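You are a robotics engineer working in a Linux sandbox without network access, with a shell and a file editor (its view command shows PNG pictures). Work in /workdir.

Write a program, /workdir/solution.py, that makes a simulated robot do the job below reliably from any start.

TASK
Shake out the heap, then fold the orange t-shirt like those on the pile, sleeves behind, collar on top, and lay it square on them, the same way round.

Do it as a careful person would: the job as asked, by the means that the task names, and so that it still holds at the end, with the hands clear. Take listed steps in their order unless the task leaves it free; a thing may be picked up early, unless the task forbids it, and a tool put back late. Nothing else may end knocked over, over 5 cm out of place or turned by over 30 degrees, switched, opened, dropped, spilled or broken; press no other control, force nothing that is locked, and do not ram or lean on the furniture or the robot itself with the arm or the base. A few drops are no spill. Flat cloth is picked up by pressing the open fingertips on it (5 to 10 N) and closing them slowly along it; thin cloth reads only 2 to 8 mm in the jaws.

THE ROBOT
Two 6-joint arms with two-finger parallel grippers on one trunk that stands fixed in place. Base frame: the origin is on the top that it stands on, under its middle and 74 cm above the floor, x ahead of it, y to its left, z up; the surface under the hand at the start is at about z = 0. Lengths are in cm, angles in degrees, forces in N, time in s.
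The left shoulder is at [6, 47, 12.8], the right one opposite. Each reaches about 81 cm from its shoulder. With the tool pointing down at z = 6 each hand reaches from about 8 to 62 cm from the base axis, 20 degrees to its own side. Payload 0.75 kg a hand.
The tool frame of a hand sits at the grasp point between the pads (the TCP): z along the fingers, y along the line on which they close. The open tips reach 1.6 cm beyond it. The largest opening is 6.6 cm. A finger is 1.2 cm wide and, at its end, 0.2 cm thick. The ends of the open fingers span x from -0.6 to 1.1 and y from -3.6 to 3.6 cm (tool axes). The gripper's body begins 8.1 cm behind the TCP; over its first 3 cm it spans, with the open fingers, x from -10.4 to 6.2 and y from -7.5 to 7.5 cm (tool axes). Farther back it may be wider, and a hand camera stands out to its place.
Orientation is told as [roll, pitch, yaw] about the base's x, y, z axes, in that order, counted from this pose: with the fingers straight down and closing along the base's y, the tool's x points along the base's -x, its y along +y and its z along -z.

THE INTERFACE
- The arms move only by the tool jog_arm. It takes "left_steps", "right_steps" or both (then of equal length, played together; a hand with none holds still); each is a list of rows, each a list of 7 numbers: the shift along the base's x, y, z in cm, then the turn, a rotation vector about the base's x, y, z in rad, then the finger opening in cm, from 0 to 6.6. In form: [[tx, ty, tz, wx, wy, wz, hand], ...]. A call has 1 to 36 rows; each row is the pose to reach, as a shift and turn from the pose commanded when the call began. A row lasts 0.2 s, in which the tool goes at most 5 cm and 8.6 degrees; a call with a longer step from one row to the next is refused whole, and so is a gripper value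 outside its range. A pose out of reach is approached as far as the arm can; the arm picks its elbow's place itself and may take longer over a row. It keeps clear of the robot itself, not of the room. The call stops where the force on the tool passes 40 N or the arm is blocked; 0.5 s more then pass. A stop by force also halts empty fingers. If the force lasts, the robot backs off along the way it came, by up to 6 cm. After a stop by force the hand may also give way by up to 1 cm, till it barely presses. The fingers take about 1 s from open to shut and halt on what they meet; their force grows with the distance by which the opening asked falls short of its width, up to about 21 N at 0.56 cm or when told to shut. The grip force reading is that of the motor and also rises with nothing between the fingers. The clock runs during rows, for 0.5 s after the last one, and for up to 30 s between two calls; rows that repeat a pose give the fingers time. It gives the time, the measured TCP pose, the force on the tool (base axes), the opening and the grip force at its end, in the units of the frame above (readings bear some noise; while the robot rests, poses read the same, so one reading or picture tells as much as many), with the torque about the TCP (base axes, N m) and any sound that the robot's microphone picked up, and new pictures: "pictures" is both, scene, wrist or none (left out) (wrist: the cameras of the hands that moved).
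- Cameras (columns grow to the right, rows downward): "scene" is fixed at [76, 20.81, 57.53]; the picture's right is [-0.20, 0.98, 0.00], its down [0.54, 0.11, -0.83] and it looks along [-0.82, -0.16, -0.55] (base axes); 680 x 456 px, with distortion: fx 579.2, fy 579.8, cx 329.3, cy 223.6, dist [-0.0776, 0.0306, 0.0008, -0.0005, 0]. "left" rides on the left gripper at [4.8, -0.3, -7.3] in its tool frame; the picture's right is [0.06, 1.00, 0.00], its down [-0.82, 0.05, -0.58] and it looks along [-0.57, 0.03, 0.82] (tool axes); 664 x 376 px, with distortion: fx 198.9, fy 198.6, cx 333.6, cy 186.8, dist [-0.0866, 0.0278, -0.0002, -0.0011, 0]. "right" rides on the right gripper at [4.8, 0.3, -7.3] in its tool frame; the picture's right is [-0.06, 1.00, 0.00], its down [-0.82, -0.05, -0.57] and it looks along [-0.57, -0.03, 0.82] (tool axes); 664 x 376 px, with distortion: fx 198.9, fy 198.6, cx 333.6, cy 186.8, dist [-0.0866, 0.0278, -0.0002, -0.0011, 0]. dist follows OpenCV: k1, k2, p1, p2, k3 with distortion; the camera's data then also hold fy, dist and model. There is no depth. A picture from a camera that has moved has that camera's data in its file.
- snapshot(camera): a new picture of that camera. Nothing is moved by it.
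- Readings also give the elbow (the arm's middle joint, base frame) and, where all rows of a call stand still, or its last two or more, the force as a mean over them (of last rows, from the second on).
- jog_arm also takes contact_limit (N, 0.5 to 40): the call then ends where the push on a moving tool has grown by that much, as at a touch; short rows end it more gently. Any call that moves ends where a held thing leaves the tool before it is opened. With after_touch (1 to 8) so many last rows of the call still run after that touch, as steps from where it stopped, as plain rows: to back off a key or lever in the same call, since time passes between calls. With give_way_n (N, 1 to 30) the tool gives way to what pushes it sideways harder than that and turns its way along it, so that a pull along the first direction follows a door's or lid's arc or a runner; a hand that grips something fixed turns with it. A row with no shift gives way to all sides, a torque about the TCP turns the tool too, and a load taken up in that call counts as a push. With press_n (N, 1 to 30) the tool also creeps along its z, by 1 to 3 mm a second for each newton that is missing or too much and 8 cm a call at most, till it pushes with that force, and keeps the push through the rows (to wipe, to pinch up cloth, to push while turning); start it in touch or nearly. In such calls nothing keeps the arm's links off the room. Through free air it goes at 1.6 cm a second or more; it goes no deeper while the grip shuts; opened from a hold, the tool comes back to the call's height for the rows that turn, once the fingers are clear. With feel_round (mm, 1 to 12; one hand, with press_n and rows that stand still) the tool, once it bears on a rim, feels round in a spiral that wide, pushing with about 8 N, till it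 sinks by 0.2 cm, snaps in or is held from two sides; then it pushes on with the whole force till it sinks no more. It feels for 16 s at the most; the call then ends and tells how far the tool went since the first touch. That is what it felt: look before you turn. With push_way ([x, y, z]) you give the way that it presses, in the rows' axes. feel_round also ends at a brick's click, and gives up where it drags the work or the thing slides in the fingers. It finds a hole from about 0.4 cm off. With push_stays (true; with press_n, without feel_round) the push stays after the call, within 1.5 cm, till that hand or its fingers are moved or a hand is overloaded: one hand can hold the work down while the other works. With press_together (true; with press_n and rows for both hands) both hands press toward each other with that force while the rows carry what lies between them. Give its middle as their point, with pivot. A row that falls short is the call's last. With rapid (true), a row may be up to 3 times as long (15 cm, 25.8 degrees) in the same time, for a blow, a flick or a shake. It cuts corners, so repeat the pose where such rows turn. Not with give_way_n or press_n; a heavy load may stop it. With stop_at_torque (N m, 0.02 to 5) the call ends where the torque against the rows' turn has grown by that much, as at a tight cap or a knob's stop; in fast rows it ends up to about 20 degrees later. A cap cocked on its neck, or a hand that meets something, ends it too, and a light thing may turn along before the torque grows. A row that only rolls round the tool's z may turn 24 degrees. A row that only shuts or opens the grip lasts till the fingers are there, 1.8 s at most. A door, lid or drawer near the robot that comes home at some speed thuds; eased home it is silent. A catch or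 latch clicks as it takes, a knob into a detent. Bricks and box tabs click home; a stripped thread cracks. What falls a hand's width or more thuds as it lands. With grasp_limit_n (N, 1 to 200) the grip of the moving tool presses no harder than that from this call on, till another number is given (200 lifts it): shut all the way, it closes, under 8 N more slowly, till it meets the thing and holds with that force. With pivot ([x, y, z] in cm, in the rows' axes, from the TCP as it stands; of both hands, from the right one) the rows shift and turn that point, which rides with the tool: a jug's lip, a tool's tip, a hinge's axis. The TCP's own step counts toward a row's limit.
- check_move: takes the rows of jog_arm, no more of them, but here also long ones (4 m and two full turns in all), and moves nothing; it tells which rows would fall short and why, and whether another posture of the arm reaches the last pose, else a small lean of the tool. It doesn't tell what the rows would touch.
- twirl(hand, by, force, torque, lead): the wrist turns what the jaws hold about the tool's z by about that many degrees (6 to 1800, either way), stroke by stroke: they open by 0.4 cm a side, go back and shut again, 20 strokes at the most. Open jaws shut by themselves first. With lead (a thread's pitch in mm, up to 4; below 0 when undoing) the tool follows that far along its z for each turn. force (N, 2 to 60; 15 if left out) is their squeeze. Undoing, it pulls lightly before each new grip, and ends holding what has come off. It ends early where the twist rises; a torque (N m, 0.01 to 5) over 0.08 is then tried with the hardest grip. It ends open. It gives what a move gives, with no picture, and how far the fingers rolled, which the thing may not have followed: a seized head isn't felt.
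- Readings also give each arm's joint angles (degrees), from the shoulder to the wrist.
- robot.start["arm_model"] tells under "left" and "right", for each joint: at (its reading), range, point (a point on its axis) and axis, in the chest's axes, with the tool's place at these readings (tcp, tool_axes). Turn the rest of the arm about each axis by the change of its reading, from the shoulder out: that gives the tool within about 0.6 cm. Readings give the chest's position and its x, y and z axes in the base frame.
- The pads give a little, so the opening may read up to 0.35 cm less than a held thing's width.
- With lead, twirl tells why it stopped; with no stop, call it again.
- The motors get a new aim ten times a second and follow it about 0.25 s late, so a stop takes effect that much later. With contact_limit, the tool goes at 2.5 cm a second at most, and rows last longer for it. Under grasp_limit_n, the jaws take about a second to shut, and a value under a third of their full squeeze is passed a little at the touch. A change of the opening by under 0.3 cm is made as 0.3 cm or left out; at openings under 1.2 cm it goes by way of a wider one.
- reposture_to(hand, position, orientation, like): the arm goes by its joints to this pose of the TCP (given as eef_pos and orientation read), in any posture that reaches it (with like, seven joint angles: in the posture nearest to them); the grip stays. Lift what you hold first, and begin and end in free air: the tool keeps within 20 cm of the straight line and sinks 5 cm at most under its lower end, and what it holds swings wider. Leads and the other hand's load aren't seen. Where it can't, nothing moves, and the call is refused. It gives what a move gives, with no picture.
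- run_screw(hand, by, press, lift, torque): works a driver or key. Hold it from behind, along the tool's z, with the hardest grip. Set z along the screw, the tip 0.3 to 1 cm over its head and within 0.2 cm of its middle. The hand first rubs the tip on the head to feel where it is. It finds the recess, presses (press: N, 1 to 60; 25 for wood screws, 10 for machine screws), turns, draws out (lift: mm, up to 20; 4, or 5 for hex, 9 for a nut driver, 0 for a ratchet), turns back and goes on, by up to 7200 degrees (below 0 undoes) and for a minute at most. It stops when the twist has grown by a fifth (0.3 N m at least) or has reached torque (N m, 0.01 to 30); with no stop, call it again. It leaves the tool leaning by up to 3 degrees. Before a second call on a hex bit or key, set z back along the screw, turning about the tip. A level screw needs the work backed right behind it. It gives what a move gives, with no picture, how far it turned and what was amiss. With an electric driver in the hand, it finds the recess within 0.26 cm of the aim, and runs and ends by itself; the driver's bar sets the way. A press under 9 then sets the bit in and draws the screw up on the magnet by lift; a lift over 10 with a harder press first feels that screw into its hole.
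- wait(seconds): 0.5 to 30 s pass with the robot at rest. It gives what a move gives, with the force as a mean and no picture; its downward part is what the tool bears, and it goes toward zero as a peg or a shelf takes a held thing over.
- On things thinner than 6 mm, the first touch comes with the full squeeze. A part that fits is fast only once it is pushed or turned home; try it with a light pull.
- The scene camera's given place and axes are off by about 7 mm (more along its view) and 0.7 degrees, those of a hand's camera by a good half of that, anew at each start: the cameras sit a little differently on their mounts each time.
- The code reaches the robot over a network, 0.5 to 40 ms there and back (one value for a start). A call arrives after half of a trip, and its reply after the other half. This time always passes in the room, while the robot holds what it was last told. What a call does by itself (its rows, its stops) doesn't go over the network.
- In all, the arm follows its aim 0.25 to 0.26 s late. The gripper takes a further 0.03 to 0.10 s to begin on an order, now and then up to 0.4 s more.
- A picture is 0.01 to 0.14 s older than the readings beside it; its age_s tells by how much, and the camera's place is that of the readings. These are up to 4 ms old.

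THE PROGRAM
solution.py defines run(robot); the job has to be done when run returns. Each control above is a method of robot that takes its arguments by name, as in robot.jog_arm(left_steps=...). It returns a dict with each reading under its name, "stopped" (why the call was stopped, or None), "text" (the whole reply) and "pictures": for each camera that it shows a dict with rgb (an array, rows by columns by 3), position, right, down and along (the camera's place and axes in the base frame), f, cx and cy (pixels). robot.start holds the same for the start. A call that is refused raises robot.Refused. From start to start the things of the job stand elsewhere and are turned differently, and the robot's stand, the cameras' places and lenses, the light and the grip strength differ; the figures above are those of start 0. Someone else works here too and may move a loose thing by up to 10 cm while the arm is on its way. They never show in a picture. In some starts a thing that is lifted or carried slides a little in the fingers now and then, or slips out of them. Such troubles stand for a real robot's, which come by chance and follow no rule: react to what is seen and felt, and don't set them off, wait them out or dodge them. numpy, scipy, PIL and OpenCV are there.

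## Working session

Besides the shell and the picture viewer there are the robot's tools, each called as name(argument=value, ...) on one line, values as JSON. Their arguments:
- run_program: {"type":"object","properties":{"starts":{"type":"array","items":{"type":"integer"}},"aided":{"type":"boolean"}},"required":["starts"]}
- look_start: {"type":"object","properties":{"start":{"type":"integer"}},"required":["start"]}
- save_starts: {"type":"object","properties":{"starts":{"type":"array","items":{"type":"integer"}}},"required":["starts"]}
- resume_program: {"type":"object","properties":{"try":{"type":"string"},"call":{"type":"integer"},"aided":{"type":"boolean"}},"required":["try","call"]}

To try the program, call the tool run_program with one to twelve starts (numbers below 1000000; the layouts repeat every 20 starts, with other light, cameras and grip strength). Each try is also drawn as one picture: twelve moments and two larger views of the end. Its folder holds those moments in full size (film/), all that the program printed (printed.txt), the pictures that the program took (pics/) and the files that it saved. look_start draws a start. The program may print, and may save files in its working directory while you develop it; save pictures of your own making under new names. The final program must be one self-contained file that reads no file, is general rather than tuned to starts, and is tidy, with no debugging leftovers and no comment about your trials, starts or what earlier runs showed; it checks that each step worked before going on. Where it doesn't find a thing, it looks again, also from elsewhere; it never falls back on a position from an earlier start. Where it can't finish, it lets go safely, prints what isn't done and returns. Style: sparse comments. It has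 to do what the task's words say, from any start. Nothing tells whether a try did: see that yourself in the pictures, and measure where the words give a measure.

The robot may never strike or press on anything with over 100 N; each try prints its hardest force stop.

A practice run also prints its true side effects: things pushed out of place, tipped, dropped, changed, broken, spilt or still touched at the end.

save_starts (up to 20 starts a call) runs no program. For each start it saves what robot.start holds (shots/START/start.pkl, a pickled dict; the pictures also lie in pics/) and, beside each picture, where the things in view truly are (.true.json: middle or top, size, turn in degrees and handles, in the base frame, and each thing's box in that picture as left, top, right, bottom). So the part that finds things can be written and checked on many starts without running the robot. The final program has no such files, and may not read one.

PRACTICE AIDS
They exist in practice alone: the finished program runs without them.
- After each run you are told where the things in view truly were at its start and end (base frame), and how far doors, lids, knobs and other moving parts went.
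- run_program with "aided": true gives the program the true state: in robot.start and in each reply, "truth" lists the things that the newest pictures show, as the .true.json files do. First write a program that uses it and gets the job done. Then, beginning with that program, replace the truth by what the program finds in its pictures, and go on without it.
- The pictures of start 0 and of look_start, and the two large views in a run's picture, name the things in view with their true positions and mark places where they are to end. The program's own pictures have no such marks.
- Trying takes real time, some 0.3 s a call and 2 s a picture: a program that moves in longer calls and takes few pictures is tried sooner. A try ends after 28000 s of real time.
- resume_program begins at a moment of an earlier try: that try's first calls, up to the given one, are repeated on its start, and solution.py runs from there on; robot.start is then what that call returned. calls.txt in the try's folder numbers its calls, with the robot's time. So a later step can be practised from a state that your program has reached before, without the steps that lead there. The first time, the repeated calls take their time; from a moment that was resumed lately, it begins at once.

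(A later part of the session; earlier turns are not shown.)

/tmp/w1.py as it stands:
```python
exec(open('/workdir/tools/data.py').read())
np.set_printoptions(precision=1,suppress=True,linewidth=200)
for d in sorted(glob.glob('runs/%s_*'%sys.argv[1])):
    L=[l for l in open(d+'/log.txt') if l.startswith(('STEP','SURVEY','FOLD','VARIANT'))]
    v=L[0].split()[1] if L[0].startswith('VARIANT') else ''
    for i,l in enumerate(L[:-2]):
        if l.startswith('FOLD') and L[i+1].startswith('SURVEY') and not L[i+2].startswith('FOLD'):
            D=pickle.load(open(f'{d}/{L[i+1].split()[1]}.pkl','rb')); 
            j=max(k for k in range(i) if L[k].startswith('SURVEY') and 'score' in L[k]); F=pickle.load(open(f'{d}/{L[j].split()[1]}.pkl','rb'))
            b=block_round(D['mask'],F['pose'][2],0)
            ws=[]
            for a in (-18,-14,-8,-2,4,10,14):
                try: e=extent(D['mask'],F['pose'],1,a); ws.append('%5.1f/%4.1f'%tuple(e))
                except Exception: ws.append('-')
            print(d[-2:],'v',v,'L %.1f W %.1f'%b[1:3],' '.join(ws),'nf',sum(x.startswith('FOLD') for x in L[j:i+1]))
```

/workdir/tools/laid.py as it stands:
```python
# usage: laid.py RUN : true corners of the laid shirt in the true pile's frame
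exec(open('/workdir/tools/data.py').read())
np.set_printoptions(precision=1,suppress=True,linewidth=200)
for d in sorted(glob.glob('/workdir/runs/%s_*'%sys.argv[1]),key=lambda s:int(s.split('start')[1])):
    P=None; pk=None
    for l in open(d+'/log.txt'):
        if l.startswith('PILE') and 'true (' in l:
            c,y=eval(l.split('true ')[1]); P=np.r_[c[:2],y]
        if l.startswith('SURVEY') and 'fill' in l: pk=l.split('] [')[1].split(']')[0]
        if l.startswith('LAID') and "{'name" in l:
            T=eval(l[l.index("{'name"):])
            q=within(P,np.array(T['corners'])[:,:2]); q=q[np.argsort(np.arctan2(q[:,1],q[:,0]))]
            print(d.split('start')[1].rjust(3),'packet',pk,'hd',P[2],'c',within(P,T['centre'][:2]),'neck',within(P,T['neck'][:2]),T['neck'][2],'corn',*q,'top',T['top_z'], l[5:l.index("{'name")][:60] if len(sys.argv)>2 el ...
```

run_program(starts=[52,53,54,55,56,57,58,59,60,61,62,69], aided=true)

```text
start 52: the program ran to its end; ended at 680 s after 271 calls; force stops 0; side effects: none; picture: runs/042_start52/film.png
truly, at the start (base frame, cm): orange t-shirt middle [29.5, -2.0, 3.2], its own corners (two of the hem, then the upper outer ends) [[22.5, -2.2, 0.2], [28.6, -2.1, 0.2], [32.5, -11.6, 0.1], [23.8, 6.0, 0.5]], the middle of its top edge [37.9, -1.8, 0.3], 19% lying open; folded orange t-shirt middle [31.8, 26.6, 3.1], turned -68.0 degrees; folded orange t-shirt middle [32.1, 25.8, 1.0], turned -71.0 degrees; nozzle cap middle [30.2, -38.8, 1.0], turned -90.0 degrees; trailer nozzle middle [35.0, -38.8, 1.7], turned -90.0 degrees; trailer lid middle [40.8, -38.8, 1.3], turned -90.0 degrees; slip trailer bottle middle [48.5, -38.8, 4.2], turned -90.0 degrees
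truly, at the end (base frame, cm): orange t-shirt middle [32.4, -8.2, 1.7], its own corners (two of the hem, then the upper outer ends) [[32.8, 4.8, 0.2], [28.9, -14.3, 4.0], [26.1, -10.0, 1.7], [34.9, -4.9, 1.8]], the middle of its top edge [19.8, -6.8, 0.2], 29% lying open; folded orange t-shirt middle [31.0, 27.1, 3.1], turned -82.0 degrees; folded orange t-shirt middle [32.3, 27.6, 1.0], turned -83.0 degrees; nozzle cap middle [30.2, -38.8, 1.0], turned -90.0 degrees; trailer nozzle middle [35.0, -38.8, 1.7], turned -90.0 degrees; purple towel middle [40.4, -55.8, 2.4], its own corners [[32.3, -57.5, 0.7], [42.9, -48.2, 0.8], [54.0, -58.1, 0.7], [34.3, -66.0, 1.0]], 30% lying open; trailer lid middle [40.8, -38.8, 1.3], turned -90.0 degrees; teal tray middle [42.0, -56.5, 2.0], turned 0.0 degrees; slip trailer bottle middle [48.5, -38.8, 4.2], turned -90.0 degrees
Not done: the shirt is not folded and laid square on the pile (the shirt is not folded neatly).

start 53: the program ran to its end; ended at 836 s after 339 calls; force stops 0; side effects: none; picture: runs/042_start53/film.png
truly, at the start (base frame, cm): orange t-shirt middle [29.2, 5.8, 3.2], its own corners (two of the hem, then the upper outer ends) [[28.3, 2.5, 0.1], [27.0, 8.3, 0.2], [27.1, 17.8, 0.1], [34.4, 1.2, 0.1]], the middle of its top edge [28.2, 7.5, 5.5], 19% lying open; trailer nozzle middle [35.0, -28.8, 1.7], turned -90.0 degrees; nozzle cap middle [30.2, -28.8, 1.0], turned -90.0 degrees; trailer lid middle [40.8, -28.8, 1.3], turned -90.0 degrees; slip trailer bottle middle [48.5, -28.8, 4.2], turned -90.0 degrees; folded orange t-shirt middle [32.5, 44.8, 3.1], turned -107.0 degrees; folded orange t-shirt middle [32.0, 44.1, 1.0], turned -110.0 degrees; purple towel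 middle [40.5, -45.8, 2.4], its own corners [[32.3, -47.4, 0.7], [42.9, -38.2, 0.8], [54.0, -48.1, 0.7], [34.3, -56.0, 1.0]], 30% lying open; teal tray middle [42.0, -46.5, 2.0], turned 0.0 degrees
truly, at the end (base frame, cm): orange t-shirt middle [30.9, 45.3, 5.4], its own corners (two of the hem, then the upper outer ends) [[40.8, 52.5, 1.7], [30.4, 37.0, 5.2], [35.6, 42.7, 4.4], [39.3, 50.6, 4.3]], the middle of its top edge [42.9, 41.8, 2.5], 33% lying open; folded orange t-shirt middle [30.5, 45.0, 3.1], turned -108.0 degrees; nozzle cap middle [30.2, -28.8, 1.0], turned -90.0 degrees; folded orange t-shirt middle [30.6, 44.4, 1.0], turned -107.0 degrees; trailer nozzle middle [35.0, -28.8, 1.7], turned -90.0 degrees; purple towel middle [40.5, -45.8, 2.4], its own corners [[32.3, -47.4, 0.7], [42.9, -38.2, 0.8], [54.0, -48.1, 0.7], [34.3, -56.0, 1.0]], 30% lying open; trailer lid middle [40.8, -28.8, 1.3], turned -90.0 degrees; teal tray middle [42.0, -46.5, 2.0], turned 0.0 degrees; slip trailer bottle middle [48.5, -28.8, 4.2], turned -90.0 degrees
Not done: the shirt is not folded and laid square on the pile (the shirt does not lie square on the pile).

start 54: the program ran to its end; ended at 789 s after 299 calls; force stops 0; side effects: none; picture: runs/042_start54/film.png
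truly, at the start (base frame, cm): orange t-shirt middle [29.5, -2.0, 3.2], its own corners (two of the hem, then the upper outer ends) [[22.5, -2.2, 0.2], [28.6, -2.1, 0.2], [32.5, -11.6, 0.1], [23.8, 6.0, 0.5]], the middle of its top edge [37.9, -1.8, 0.3], 19% lying open; nozzle cap middle [30.2, -38.8, 1.0], turned -90.0 degrees; trailer nozzle middle [35.0, -38.8, 1.7], turned -90.0 degrees; trailer lid middle [40.8, -38.8, 1.3], turned -90.0 degrees; folded orange t-shirt middle [30.5, 36.8, 3.1], turned -88.0 degrees; folded orange t-shirt middle [30.4, 36.0, 1.0], turned -91.0 degrees
truly, at the end (base frame, cm): orange t-shirt middle [28.4, 37.7, 5.9], its own corners (two of the hem, then the upper outer ends) [[34.2, 44.9, 5.9], [32.7, 30.9, 4.4], [33.0, 33.7, 5.3], [32.1, 43.7, 6.3]], the middle of its top edge [41.1, 39.0, 4.7], 29% lying open; folded orange t-shirt middle [30.0, 37.3, 3.1], turned -88.0 degrees; nozzle cap middle [30.2, -38.8, 1.0], turned -90.0 degrees; folded orange t-shirt middle [30.7, 37.2, 1.0], turned -89.0 degrees; trailer nozzle middle [35.0, -38.8, 1.7], turned -90.0 degrees; trailer lid middle [40.8, -38.8, 1.3], turned -90.0 degrees; slip trailer bottle middle [48.5, -38.8, 4.2], turned -90.0 degrees; purple towel middle [40.5, -55.8, 2.4], its own corners [[32.3, -57.4, 0.7], [42.9, -48.2, 0.8], [54.0, -58.1, 0.7], [34.3, -66.0, 1.0]], 30% lying open; teal tray middle [42.0, -56.5, 2.0], turned 0.0 degrees; shirt basket middle [62.5, 35.2, 3.0], turned -98.0 degrees

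start 55: the program ran to its end; ended at 339 s after 148 calls; force stops 0; side effects: none; picture: runs/042_start55/film.png
truly, at the start (base frame, cm): orange t-shirt middle [29.2, -4.2, 3.2], its own corners (two of the hem, then the upper outer ends) [[28.3, -7.5, 0.1], [27.0, -1.7, 0.2], [27.1, 7.8, 0.1], [34.4, -8.8, 0.1]], the middle of its top edge [28.2, -2.5, 5.5], 19% lying open; folded orange t-shirt middle [35.2, 30.2, 3.1], turned -92.0 degrees; folded orange t-shirt middle [35.0, 29.1, 1.0], turned -94.0 degrees; nozzle cap middle [30.2, -38.8, 1.0], turned -90.0 degrees; trailer nozzle middle [35.0, -38.8, 1.7], turned -90.0 degrees; trailer lid middle [40.8, -38.8, 1.3], turned -90.0 degrees; slip trailer bottle middle [48.5, -38.8, 4.2], turned -90.0 degrees
truly, at the end (base frame, cm): orange t-shirt middle [34.5, 29.6, 5.6], its own corners (two of the hem, then the upper outer ends) [[43.9, 34.7, 4.5], [39.6, 19.9, 6.3], [37.5, 23.2, 5.5], [36.8, 34.7, 5.6]], the middle of its top edge [46.6, 30.4, 3.8], 29% lying open; folded orange t-shirt middle [34.8, 29.2, 3.1], turned -91.0 degrees; nozzle cap middle [30.2, -38.8, 1.0], turned -90.0 degrees; folded orange t-shirt middle [35.0, 28.6, 1.0], turned -92.0 degrees; trailer nozzle middle [35.0, -38.8, 1.7], turned -90.0 degrees; trailer lid middle [40.8, -38.8, 1.3], turned -90.0 degrees; slip trailer bottle middle [48.5, -38.8, 4.2], turned -90.0 degrees; purple towel middle [40.4, -55.8, 2.4], its own corners [[32.3, -57.5, 0.7], [42.9, -48.2, 0.8], [54.0, -58.1, 0.7], [34.3, -66.0, 1.0]], 30% lying open; teal tray middle [42.0, -56.5, 2.0], turned 0.0 degrees; shirt basket middle [62.5, 36.6, 3.0], turned -93.0 degrees

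start 56: the program ran to its end; ended at 602 s after 231 calls; force stops 0; side effects: none; picture: runs/042_start56/film.png
truly, at the start (base frame, cm): orange t-shirt middle [29.5, -2.0, 3.2], its own corners (two of the hem, then the upper outer ends) [[22.5, -2.2, 0.2], [28.6, -2.1, 0.2], [32.5, -11.6, 0.1], [23.8, 6.0, 0.5]], the middle of its top edge [37.9, -1.8, 0.3], 19% lying open; folded orange t-shirt middle [31.9, 29.7, 3.1], turned -75.0 degrees; folded orange t-shirt middle [32.2, 29.5, 1.0], turned -78.0 degrees; nozzle cap middle [30.2, -38.8, 1.0], turned -90.0 degrees; trailer nozzle middle [35.0, -38.8, 1.7], turned -90.0 degrees; trailer lid middle [40.8, -38.8, 1.3], turned -90.0 degrees; slip trailer bottle middle [48.5, -38.8, 4.2], turned -90.0 degrees
truly, at the end (base frame, cm): orange t-shirt middle [40.8, -9.8, 0.9], its own corners (two of the hem, then the upper outer ends) [[23.5, -25.9, 0.2], [21.0, -7.3, 0.4], [53.5, -3.5, 1.5], [57.1, -28.2, 0.3]], the middle of its top edge [54.4, -6.0, 0.2], 68% lying open; folded orange t-shirt middle [31.6, 29.9, 3.1], turned -86.0 degrees; folded orange t-shirt middle [32.4, 30.1, 1.0], turned -85.0 degrees; nozzle cap middle [30.2, -38.8, 1.0], turned -90.0 degrees; trailer nozzle middle [35.0, -38.8, 1.7], turned -90.0 degrees; purple towel middle [40.4, -55.8, 2.4], its own corners [[32.3, -57.5, 0.7], [42.9, -48.2, 0.8], [54.0, -58.1, 0.7], [34.3, -66.0, 1.0]], 30% lying open; trailer lid middle [40.8, -38.8, 1.3], turned -90.0 degrees; teal tray middle [42.0, -56.5, 2.0], turned 0.0 degrees; slip trailer bottle middle [48.5, -38.8, 4.2], turned -90.0 degrees
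Not done: the shirt is not folded and laid square on the pile (the shirt could not be spread out flat).

start 57: the program ran to its end; ended at 576 s after 215 calls; force stops 0; side effects: none; picture: runs/042_start57/film.png
truly, at the start (base frame, cm): orange t-shirt middle [29.2, -4.2, 3.2], its own corners (two of the hem, then the upper outer ends) [[28.3, -7.5, 0.1], [27.0, -1.7, 0.2], [27.1, 7.8, 0.1], [34.4, -8.8, 0.1]], the middle of its top edge [28.2, -2.5, 5.5], 19% lying open; trailer nozzle middle [35.0, -38.8, 1.7], turned -90.0 degrees; nozzle cap middle [30.2, -38.8, 1.0], turned -90.0 degrees; trailer lid middle [40.8, -38.8, 1.3], turned -90.0 degrees; slip trailer bottle middle [48.5, -38.8, 4.2], turned -90.0 degrees; folded orange t-shirt middle [31.5, 34.9, 3.1], turned -68.0 degrees; folded orange t-shirt middle [31.7, 34.2, 1.0], turned -71.0 degrees; purple towel middle [40.4, -55.8, 2.4], its own corners [[32.3, -57.5, 0.7], [42.9, -48.2, 0.8], [54.0, -58.1, 0.7], [34.3, -66.0, 1.0]], 30% lying open; teal tray middle [42.0, -56.5, 2.0], turned 0.0 degrees; shirt basket middle [62.8, 35.3, 3.0], turned -87.0 degrees
truly, at the end (base frame, cm): orange t-shirt middle [32.1, -4.0, 0.5], its own corners (two of the hem, then the upper outer ends) [[9.9, -19.1, 2.3], [10.2, 11.4, 1.2], [43.1, 16.5, 0.4], [44.9, -19.9, 1.5]], the middle of its top edge [52.1, -5.0, 0.4], 90% lying open; folded orange t-shirt middle [31.5, 34.9, 3.1], turned -68.0 degrees; nozzle cap middle [30.2, -38.8, 1.0], turned -90.0 degrees; folded orange t-shirt middle [31.7, 34.2, 1.0], turned -71.0 degrees; trailer nozzle middle [35.0, -38.8, 1.7], turned -90.0 degrees; trailer lid middle [40.8, -38.8, 1.3], turned -90.0 degrees; slip trailer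 bottle middle [48.5, -38.8, 4.2], turned -90.0 degrees; purple towel middle [40.4, -55.8, 2.4], its own corners [[32.3, -57.5, 0.7], [42.9, -48.2, 0.8], [54.0, -58.1, 0.7], [34.3, -66.0, 1.0]], 30% lying open; teal tray middle [42.0, -56.5, 2.0], turned 0.0 degrees; shirt basket middle [62.8, 35.3, 3.0], turned -87.0 degrees
Not done: the shirt is not folded and laid square on the pile (the shirt could not be spread out flat).

start 58: the program ran to its end; ended at 597 s after 239 calls; force stops 0; side effects: none; picture: runs/042_start58/film.png
truly, at the start (base frame, cm): orange t-shirt middle [28.8, -0.8, 3.2], its own corners (two of the hem, then the upper outer ends) [[29.7, 2.5, 0.1], [31.0, -3.3, 0.2], [30.9, -12.8, 0.1], [23.6, 3.8, 0.1]], the middle of its top edge [29.8, -2.5, 5.5], 19% lying open; folded orange t-shirt middle [34.8, 28.5, 3.1], turned -79.0 degrees; folded orange t-shirt middle [35.0, 28.3, 1.0], turned -81.0 degrees; nozzle cap middle [30.2, -38.8, 1.0], turned -90.0 degrees; trailer nozzle middle [35.0, -38.8, 1.7], turned -90.0 degrees; trailer lid middle [40.8, -38.8, 1.3], turned -90.0 degrees; shirt basket middle [62.9, 36.2, 3.0], turned -86.0 degrees; slip trailer bottle middle [48.5, -38.8, 4.2], turned -90.0 degrees
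truly, at the end (base frame, cm): orange t-shirt middle [22.1, -7.4, 1.7], its own corners (two of the hem, then the upper outer ends) [[12.5, -22.9, 0.2], [16.0, -18.3, 0.2], [14.2, -11.7, 1.6], [42.0, -11.1, 0.2]], the middle of its top edge [31.2, 3.3, 1.9], 39% lying open; folded orange t-shirt middle [33.4, 29.0, 3.1], turned -89.0 degrees; folded orange t-shirt middle [34.3, 28.8, 1.0], turned -90.0 degrees; nozzle cap middle [30.2, -38.8, 1.0], turned -90.0 degrees; trailer nozzle middle [35.0, -38.8, 1.7], turned -90.0 degrees; purple towel middle [40.4, -55.8, 2.4], its own corners [[32.3, -57.5, 0.7], [42.9, -48.2, 0.8], [54.0, -58.1, 0.7], [34.3, -66.0, 1.0]], 30% lying open; trailer lid middle [40.8, -38.8, 1.3], turned -90.0 degrees; teal tray middle [42.0, -56.5, 2.0], turned 0.0 degrees; slip trailer bottle middle [48.5, -38.8, 4.2], turned -90.0 degrees
Not done: the shirt is not folded and laid square on the pile (the shirt could not be spread out flat).

start 59: the program ran to its end; ended at 619 s after 239 calls; force stops 0; side effects: none; picture: runs/042_start59/film.png
truly, at the start (base frame, cm): orange t-shirt middle [29.5, -2.0, 3.2], its own corners (two of the hem, then the upper outer ends) [[22.5, -2.2, 0.2], [28.6, -2.1, 0.2], [32.5, -11.6, 0.1], [23.8, 6.0, 0.5]], the middle of its top edge [37.9, -1.8, 0.3], 19% lying open; folded orange t-shirt middle [33.4, 38.6, 3.1], turned -90.0 degrees; folded orange t-shirt middle [33.3, 37.7, 1.0], turned -92.0 degrees; trailer nozzle middle [35.0, -38.8, 1.7], turned -90.0 degrees; nozzle cap middle [30.2, -38.8, 1.0], turned -90.0 degrees; trailer lid middle [40.8, -38.8, 1.3], turned -90.0 degrees; slip trailer bottle middle [48.5, -38.8, 4.2], turned -90.0 degrees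; shirt basket middle [63.0, 36.2, 3.0], turned -82.0 degrees
truly, at the end (base frame, cm): orange t-shirt middle [28.3, -16.3, 1.2], its own corners (two of the hem, then the upper outer ends) [[19.9, 10.8, 1.3], [30.2, -15.4, 2.8], [43.3, -29.7, 0.4], [37.2, -20.7, 2.2]], the middle of its top edge [20.4, -30.5, 0.2], 38% lying open; folded orange t-shirt middle [32.4, 39.3, 3.1], turned -98.0 degrees; folded orange t-shirt middle [32.7, 38.5, 1.0], turned -98.0 degrees; nozzle cap middle [30.2, -38.8, 1.0], turned -90.0 degrees; trailer nozzle middle [35.0, -38.8, 1.7], turned -90.0 degrees; purple towel middle [40.4, -55.8, 2.4], its own corners [[32.3, -57.5, 0.7], [42.9, -48.2, 0.8], [54.0, -58.1, 0.7], [34.3, -66.0, 1.0]], 30% lying open; trailer lid middle [40.8, -38.8, 1.3], turned -90.0 degrees; teal tray middle [42.0, -56.5, 2.0], turned 0.0 degrees; slip trailer bottle middle [48.5, -38.8, 4.2], turned -90.0 degrees
Not done: the shirt is not folded and laid square on the pile (the shirt could not be spread out flat).

start 60: the program ran to its end; ended at 584 s after 224 calls; force stops 0; side effects: none; picture: runs/042_start60/film.png
truly, at the start (base frame, cm): orange t-shirt middle [29.5, 8.0, 3.2], its own corners (two of the hem, then the upper outer ends) [[22.5, 7.8, 0.2], [28.6, 7.9, 0.2], [32.5, -1.6, 0.1], [23.8, 16.0, 0.5]], the middle of its top edge [37.9, 8.2, 0.3], 19% lying open; folded orange t-shirt middle [34.8, 32.9, 3.1], turned -85.0 degrees; folded orange t-shirt middle [35.0, 32.3, 1.0], turned -88.0 degrees; trailer nozzle middle [35.0, -28.8, 1.7], turned -90.0 degrees; nozzle cap middle [30.2, -28.8, 1.0], turned -90.0 degrees; trailer lid middle [40.8, -28.8, 1.3], turned -90.0 degrees; slip trailer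 bottle middle [48.5, -28.8, 4.2], turned -90.0 degrees; shirt basket middle [62.8, 44.6, 3.0], turned -86.0 degrees
truly, at the end (base frame, cm): orange t-shirt middle [27.5, -2.9, 1.0], its own corners (two of the hem, then the upper outer ends) [[20.0, 18.0, 0.5], [33.0, 9.1, 0.2], [24.3, -22.2, 0.9], [46.6, 1.5, 0.7]], the middle of its top edge [30.6, -19.2, 0.2], 54% lying open; folded orange t-shirt middle [33.5, 36.1, 3.1], turned -100.0 degrees; folded orange t-shirt middle [33.7, 34.4, 1.0], turned -97.0 degrees; nozzle cap middle [30.2, -28.8, 1.0], turned -90.0 degrees; trailer nozzle middle [35.0, -28.8, 1.7], turned -90.0 degrees; purple towel middle [40.4, -45.8, 2.4], its own corners [[32.3, -47.5, 0.7], [42.9, -38.2, 0.8], [54.0, -48.1, 0.7], [34.3, -56.0, 1.0]], 30% lying open; trailer lid middle [40.8, -28.8, 1.3], turned -90.0 degrees; teal tray middle [42.0, -46.5, 2.0], turned 0.0 degrees; slip trailer bottle middle [48.5, -28.8, 4.2], turned -90.0 degrees
Not done: the shirt is not folded and laid square on the pile (the shirt could not be spread out flat).

start 61: the program ran to its end; ended at 717 s after 298 calls; force stops 0; side effects: none; picture: runs/042_start61/film.png
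truly, at the start (base frame, cm): orange t-shirt middle [23.5, 7.0, 3.2], its own corners (two of the hem, then the upper outer ends) [[30.5, 7.2, 0.2], [24.4, 7.1, 0.2], [20.5, 16.6, 0.1], [29.2, -1.1, 0.5]], the middle of its top edge [15.1, 6.8, 0.3], 19% lying open; folded orange t-shirt middle [29.5, 39.7, 3.1], turned -104.0 degrees; folded orange t-shirt middle [29.1, 38.7, 1.0], turned -106.0 degrees; trailer nozzle middle [30.0, -28.8, 1.7], turned -90.0 degrees; nozzle cap middle [25.2, -28.8, 1.0], turned -90.0 degrees; trailer lid middle [35.8, -28.8, 1.3], turned -90.0 degrees; slip trailer bottle middle [43.5, -28.8, 4.2], turned -90.0 degrees
truly, at the end (base frame, cm): orange t-shirt middle [28.8, 41.9, 5.0], its own corners (two of the hem, then the upper outer ends) [[37.6, 49.9, 3.7], [28.6, 29.6, 1.3], [37.3, 36.4, 4.9], [34.3, 43.5, 4.3]], the middle of its top edge [41.4, 41.5, 2.5], 36% lying open; folded orange t-shirt middle [28.5, 41.7, 3.1], turned -101.0 degrees; folded orange t-shirt middle [28.4, 39.9, 1.0], turned -101.0 degrees; trailer nozzle middle [30.0, -28.8, 1.7], turned -90.0 degrees; nozzle cap middle [25.2, -28.8, 1.0], turned -90.0 degrees; purple towel middle [35.4, -45.8, 2.4], its own corners [[27.3, -47.5, 0.7], [37.9, -38.2, 0.8], [49.0, -48.1, 0.7], [29.3, -56.0, 1.0]], 30% lying open; trailer lid middle [35.8, -28.8, 1.3], turned -90.0 degrees; slip trailer bottle middle [43.5, -28.8, 4.2], turned -90.0 degrees; teal tray middle [37.0, -46.5, 2.0], turned 0.0 degrees
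Not done: the shirt is not folded and laid square on the pile (the shirt does not lie square on the pile).

start 62: the program ran to its end; ended at 553 s after 218 calls; force stops 0; side effects: none; picture: runs/042_start62/film.png
truly, at the start (base frame, cm): orange t-shirt middle [29.5, -2.0, 3.2], its own corners (two of the hem, then the upper outer ends) [[22.5, -2.2, 0.2], [28.6, -2.1, 0.2], [32.5, -11.6, 0.1], [23.8, 6.0, 0.5]], the middle of its top edge [37.9, -1.8, 0.3], 19% lying open; nozzle cap middle [30.2, -38.8, 1.0], turned -90.0 degrees; trailer nozzle middle [35.0, -38.8, 1.7], turned -90.0 degrees; trailer lid middle [40.8, -38.8, 1.3], turned -90.0 degrees; folded orange t-shirt middle [35.4, 35.0, 3.1], turned -110.0 degrees; folded orange t-shirt middle [34.8, 34.6, 1.0], turned -113.0 degrees; slip trailer bottle middle [48.5, -38.8, 4.2], turned -90.0 degrees
truly, at the end (base frame, cm): orange t-shirt middle [34.7, 33.1, 5.4], its own corners (two of the hem, then the upper outer ends) [[39.2, 34.3, 5.0], [37.7, 26.0, 5.4], [41.6, 27.8, 5.2], [40.4, 31.7, 5.8]], the middle of its top edge [47.2, 30.3, 3.5], 35% lying open; folded orange t-shirt middle [35.1, 32.5, 3.1], turned -109.0 degrees; folded orange t-shirt middle [35.1, 31.9, 1.0], turned -111.0 degrees; nozzle cap middle [30.2, -38.8, 1.0], turned -90.0 degrees; trailer nozzle middle [35.0, -38.8, 1.7], turned -90.0 degrees; trailer lid middle [40.8, -38.8, 1.3], turned -90.0 degrees; slip trailer bottle middle [48.5, -38.8, 4.2], turned -90.0 degrees; purple towel middle [40.4, -55.8, 2.4], its own corners [[32.3, -57.5, 0.7], [42.9, -48.2, 0.8], [54.0, -58.1, 0.7], [34.3, -66.0, 1.0]], 30% lying open; teal tray middle [42.0, -56.5, 2.0], turned 0.0 degrees

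start 69: the program ran to its end; ended at 582 s after 220 calls; force stops 0; side effects: none; picture: runs/042_start69/film.png
truly, at the start (base frame, cm): orange t-shirt middle [18.5, -3.0, 3.2], its own corners (two of the hem, then the upper outer ends) [[25.5, -2.8, 0.2], [19.4, -2.9, 0.2], [15.5, 6.6, 0.1], [24.2, -11.0, 0.5]], the middle of its top edge [10.1, -3.2, 0.3], 19% lying open; slip trailer bottle middle [38.5, -38.8, 4.2], turned -90.0 degrees; purple towel middle [30.5, -55.8, 2.4], its own corners [[22.3, -57.4, 0.7], [32.9, -48.2, 0.8], [44.0, -58.1, 0.7], [24.3, -66.0, 1.0]], 30% lying open; trailer lid middle [30.8, -38.8, 1.3], turned -90.0 degrees; teal tray middle [32.0, -56.5, 2.0], turned 0.0 degrees; folded orange t-shirt middle [25.5, 26.5, 3.1], turned -78.0 degrees; trailer nozzle middle [25.0, -38.8, 1.7], turned -90.0 degrees; folded orange t-shirt middle [25.7, 26.3, 1.0], turned -80.0 degrees; nozzle cap middle [20.2, -38.8, 1.0], turned -90.0 degrees; shirt basket middle [54.0, 32.7, 3.0], turned -95.0 degrees; clay pat middle [76.0, -47.5, 13.4], turned -79.0 degrees; clay pat middle [76.0, -40.0, 13.4], turned -79.0 degrees; clay pat middle [76.0, -55.0, 13.4], turned -81.0 degrees; round sponge middle [77.0, -66.0, 13.4]
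truly, at the end (base frame, cm): orange t-shirt middle [28.3, -6.3, 0.7], its own corners (two of the hem, then the upper outer ends) [[52.9, 4.3, 0.3], [44.5, -23.0, 0.2], [15.3, -24.4, 0.8], [30.0, -1.0, 1.1]], the middle of its top edge [16.1, 0.8, 2.5], 74% lying open; folded orange t-shirt middle [25.5, 26.5, 3.1], turned -78.0 degrees; slip trailer bottle middle [38.5, -38.8, 4.2], turned -90.0 degrees; folded orange t-shirt middle [25.7, 26.3, 1.0], turned -80.0 degrees; purple towel middle [30.5, -55.8, 2.4], its own corners [[22.3, -57.4, 0.7], [32.9, -48.2, 0.8], [44.0, -58.1, 0.7], [24.3, -66.0, 1.0]], 30% lying open; trailer lid middle [30.8, -38.8, 1.3], turned -90.0 degrees; trailer nozzle middle [25.0, -38.8, 1.7], turned -90.0 degrees; nozzle cap middle [20.2, -38.8, 1.0], turned -90.0 degrees; teal tray middle [32.0, -56.5, 2.0], turned 0.0 degrees; shirt basket middle [54.0, 32.7, 3.0], turned -95.0 degrees
Not done: the shirt is not folded and laid square on the pile (the shirt could not be spread out flat).
```

```bash
cd /workdir; cat tools/steps.sh; tools/steps.sh 042; python3 tools/laid.py 042 v; grep -h "^TROUBLE" runs/042_*/log.txt | sort | uniq -c
```

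```text
#!/bin/bash
cd /workdir; for d in $(ls -d runs/$1_* | sort -t t -k3 -n); do echo -n "${d##*start}: "; grep -E '^(STEP|TROUBLE|LAID|WATCH True|FOLD|CRASH)' $d/log.txt | awk '{ if ($1=="STEP") printf "%s ", $3; else if ($1=="TROUBLE") {s=$0; sub(/TROUBLE /,"",s); sub(/the (shirt|pile) /,"",s); printf "<%s> ", substr(s,1,52)} else if ($1=="FOLD") printf "f"; else printf " %s ", $1}'; echo; done
52: tip far sleeves  WATCH hem fffff LAID <Trouble('does not lie square on the pile')> tip far hem fffff<Trouble('is not folded neatly')> 
53: tip far far sleeves hem ffff LAID <Trouble('does not lie square on the pile')> tip far far fffff LAID <Trouble('does not lie square on the pile')> 
54: tip far far far far tip far far far far tip far sleeves hem ffffff LAID 
55: tip far hem fffff LAID 
56: tip far sleeves  WATCH hem fffff LAID <Trouble('does not lie square on the pile')> tip far far <Trouble('could not be spread out flat')> 
57: tip far sleeves hem ffffff<Trouble('is not folded neatly')> tip far far sleeves sleeves  WATCH hem <Trouble('could not be spread out flat')> 
58: tip far sleeves sleeves far far sleeves hem ffff LAID <Trouble('does not lie square on the pile')> tip far <Trouble('could not be spread out flat')> 
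59: tip far far far far hem hem ffff LAID <Trouble('does not lie square on the pile')> tip far <Trouble('could not be spread out flat')> 
60: tip far sleeves hem fffff LAID <Trouble('does not lie square on the pile')> tip far tip far <Trouble('could not be spread out flat')> 
61: tip far hem ffff LAID <Trouble('does not lie square on the pile')> tip far hem ffff LAID <Trouble('does not lie square on the pile')> 
62: tip far far far far sleeves  WATCH hem ffff LAID 
69: tip far hem fffffff<Trouble('is not folded neatly')> tip far far far far tip far far <Trouble('could not be spread out flat')> 
 52 packet 24.8 17.  hd -2.0 c [0.4 0.5] neck [12.8 -4. ] 1.1 corn [-12.5  -8.2] [ 12.3 -10.2] [11.8 12.2] [-9.8  7.5] top 7.5 (np.float64(2.8), array([ 3.8, -3.9]), array([32. , 16.4, -4
 53 packet 22.7 18.1 hd -10.0 c [0.4 0.2] neck [11.9 -2.4] 3.4 corn [-10.7  -9. ] [13.3 -7.8] [11.  10.3] [-9.2  8.7] top 7.6 (np.float64(1.8), array([ 3.3, -2.6]), array([30.5, 18.7, -8
 53 packet 23.6 17.5 hd -1.0 c [0.2 0.2] neck [12.8  0.5] 2.7 corn [-9.6 -9.2] [11.7 -9.4] [11.7 10.1] [-10.2   7.4] top 7.8 (np.float64(2.1), array([3.7, 0.2]), array([29.8, 18.6,  3.6
 54 packet 23.  18.1 hd -6.0 c [-1.6  0.2] neck [10.9  1.4] 4.7 corn [-11.   -8.9] [11.  -7.3] [9.9 9.9] [-10.5   9. ] top 8.2 (np.float64(0.7), array([2.6, 0.6]), array([30.7, 13.9, -2. 
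 55 packet 23.3 18.6 hd -7.0 c [-0.4  0.2] neck [11.7  1.4] 3.9 corn [-10.6  -8.3] [11.7 -7.4] [10.8 10.1] [-10.4   8. ] top 7.6 (np.float64(1.8), array([3.2, 0.8]), array([32.2, 13. , -6.4
 56 packet 22.9 20.  hd -9.0 c [0.5 0.2] neck [13.3 -0.8] 2.1 corn [-10.8 -10. ] [14.2 -5.4] [ 9.  13.4] [-9.3  8.9] top 7.4 (np.float64(2.5), array([ 3.5, -0.2]), array([31.7, 14.8, -8
 58 packet 21.8 16.7 hd -14.0 c [ 0.2 -0.6] neck [11.4 -1.4] 4.3 corn [-10.5  -8. ] [  9.7 -11.1] [10.1 10.7] [-9.9  6.8] top 8.0 (np.float64(2.8), array([ 2.1, -2. ]), array([ 32.5,  13.6, 
 59 packet 22.7 18.4 hd -7.0 c [-0.7  0.7] neck [11.9  2.3] 3.9 corn [-9.9 -8. ] [12.3 -7.3] [ 8.3 11.1] [-10.9   7.2] top 8.5 (np.float64(2.0), array([3.2, 2. ]), array([30.9, 12.5,  0.1
 60 packet 23.1 18.7 hd -9.0 c [-0.2 -1.3] neck [11.8 -6. ] 3.5 corn [-10.9 -10. ] [  7.4 -13.8] [12.5  5.5] [-9.5  8.4] top 7.9 (np.float64(2.9), array([ 1.9, -8.2]), array([ 33. ,  15.4, 
 61 packet 23.7 20.2 hd -11.0 c [-1.1  1.2] neck [12.   2.1] 3.8 corn [-11.3  -9.1] [11.2 -6.6] [11.2  9.9] [-11.2   9.9] top 7.5 (np.float64(1.5), array([3.3, 0.4]), array([ 30.1,  19.2, -1
 61 packet 23.8 19.5 hd -5.0 c [ 0.2 -0.1] neck [12.7  1.9] 2.7 corn [-9.6 -9.5] [ 10.3 -11. ] [ 9.9 12.3] [-10.5   8.9] top 7.4 (np.float64(2.6), array([3.2, 1.6]), array([29.5, 19.9, -1.1
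 62 packet 22.9 19.2 hd -16.0 c [-0.5 -0. ] neck [12.1  1.3] 3.5 corn [-10.5  -9.7] [ 10.4 -11. ] [10.3 10.6] [-11.    8.7] top 7.5 (np.float64(2.0), array([ 2.6, -0.5]), array([ 32.5,  16.5, 
      6 TROUBLE Trouble('the shirt could not be spread out flat')
      9 TROUBLE Trouble('the shirt does not lie square on the pile')
      3 TROUBLE Trouble('the shirt is not folded neatly')
```

```bash
cd /workdir; grep -H VARIANT runs/042_*/log.txt | awk '{printf "%s:%s ", substr($1,15,2), $2}'; echo; python3 /tmp/w1.py 042; for k in 52 57 69 54 60; do echo $k; grep -E '^FOLD' runs/042_start$k/log.txt | tr '\n' ' '; echo; done; C=10 python3 tools/folds.py 042 52,53,54,55,56,57,58,59,60,61,62,69 0.75
```

```text
52:0 53:0 54:0 55:0 56:1 57:1 58:1 59:1 60:1 61:1 62:1 69:0 
52 v 0 L 41.8 W 17.8  -8.4/ 7.8  -8.1/ 8.5  -7.2/ 8.7  -7.0/ 9.0  -7.5/ 8.9  -8.4/ 8.8  -8.7/ 8.1 nf 5
52 v 0 L 39.5 W 20.9 -10.4/10.5  -7.9/ 9.6  -8.2/ 7.9  -8.2/ 7.6  -8.1/ 7.0  -8.2/ 7.1  -7.9/ 6.7 nf 5
53 v 0 L 42.9 W 19.5 -10.1/ 8.4 -10.2/ 8.9  -9.5/ 9.3  -9.2/ 9.0  -8.5/ 8.6  -9.1/ 8.2  -9.3/ 7.7 nf 4
53 v 0 L 42.9 W 18.4 -10.2/ 6.6 -10.1/ 7.5  -9.8/ 7.7  -9.0/ 7.6  -8.8/ 7.9 -10.1/ 7.7 -10.4/ 7.2 nf 5
54 v 0 L 42.2 W 18.0  -9.2/ 8.0  -8.2/ 8.5  -8.7/ 9.1  -8.6/ 8.6  -8.1/ 8.5  -8.3/ 8.5  -8.3/ 8.0 nf 6
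55 v 0 L 43.8 W 18.4  -8.5/ 9.1  -8.0/ 9.6  -7.9/ 9.7  -8.1/ 9.2  -8.0/ 8.4  -8.3/ 8.3  -8.2/ 8.2 nf 5
56 v 1 L 42.2 W 20.2  -9.7/ 9.7  -9.3/10.1  -8.8/ 9.9  -8.7/ 8.8  -9.3/ 9.1  -9.7/ 8.6  -9.8/ 7.8 nf 5
57 v 1 L 42.1 W 16.5  -5.5/ 6.9  -6.9/ 7.5  -7.6/ 8.6  -8.1/ 8.1  -7.8/ 8.2  -8.5/ 7.7  -7.8/ 7.0 nf 6
58 v 1 L 43.1 W 18.4 -10.1/ 8.3  -9.5/ 8.5  -9.1/ 8.3  -7.5/ 7.9  -7.9/ 7.5  -8.2/ 7.1  -8.3/ 6.5 nf 4
59 v 1 L 43.4 W 19.8  -9.4/ 9.9  -8.7/ 9.8  -8.6/ 9.7  -8.3/ 9.0  -8.6/ 8.7  -8.9/ 8.5  -9.3/ 8.2 nf 4
60 v 1 L 42.9 W 18.2  -9.8/ 6.0  -9.8/ 7.5  -9.2/ 8.3  -9.0/ 8.7  -8.9/ 8.7  -8.9/ 8.3  -8.6/ 8.0 nf 5
61 v 1 L 43.0 W 19.8 -10.2/ 8.8 -10.5/ 8.7 -10.5/ 9.1 -10.0/ 9.2  -9.0/ 8.8  -8.8/ 8.5  -8.7/ 7.9 nf 4
61 v 1 L 42.3 W 20.3 -10.0/ 7.2  -9.7/ 8.7  -9.0/ 9.2  -8.8/ 9.2  -9.2/ 9.5 -10.0/ 9.6  -9.9/ 9.9 nf 4
62 v 1 L 42.8 W 21.3 -10.1/ 7.3 -10.2/ 8.1 -10.1/ 8.9 -10.3/ 9.3 -10.2/10.0 -10.8/10.2 -10.9/ 9.9 nf 4
69 v 0 L 43.3 W 15.9  -5.5/ 7.9  -6.6/ 8.0  -7.5/ 8.1  -7.6/ 7.4  -7.5/ 7.1  -7.4/ 7.2  -7.6/ 7.0 nf 7
52
FOLD [  1.  -16.    9.8   1. ] FOLD [ -1.  -16.    9.8   1. ] FOLD [1.  4.8 9.5 1.5 4.6 1.5] FOLD [-1.   4.7  9.5  1.5  4.6  1.5] FOLD [ -1.  -18.9   8.9   1. ] FOLD [  1.  -16.    9.8   1. ] FOLD [ -1.  -16.    9.8   1. ] FOLD [1.  5.7 9.5 1.5 4.6 1.5] FOLD [  1.  -16.    9.8   1. ] FOLD [-1.   1.4  9.5  1.5  4.6  1.5] 
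57
FOLD [  1. -16.  10.   1.] FOLD [ -1. -16.  10.   1.] FOLD [1.  4.3 9.7 1.5 4.6 1.5] FOLD [  1. -16.  10.   1.] FOLD [-1.   2.3  9.7  1.5  4.6  1.5] FOLD [  1.  -18.1   9.1   1. ] 
69
FOLD [  1.  -16.    9.8   1. ] FOLD [ -1.  -16.    9.8   1. ] FOLD [1.  7.1 9.5 1.5 4.6 1.5] FOLD [  1.  -16.    9.8   1. ] FOLD [-1.   4.1  9.5  1.5  4.6  1.5] FOLD [  1.  -17.1   8.9   1. ] FOLD [  1.  -19.5   8.9   1. ] 
54
FOLD [  1.  -16.   10.2   1. ] FOLD [ -1.  -16.   10.2   1. ] FOLD [1.  4.8 9.9 1.5 4.6 1.5] FOLD [  1.  -16.   10.2   1. ] FOLD [-1.   5.4  9.9  1.5  4.6  1.5] FOLD [  1.  -18.9   9.3   1. ] 
60
FOLD [  1.  -16.    9.9   1. ] FOLD [ -1.  -16.    9.9   1. ] FOLD [1.  3.9 9.6 1.5 4.6 1.5] FOLD [-1.   3.9  9.6  1.5  4.6  1.5] FOLD [ -1.  -18.8   9.    1. ] 
```

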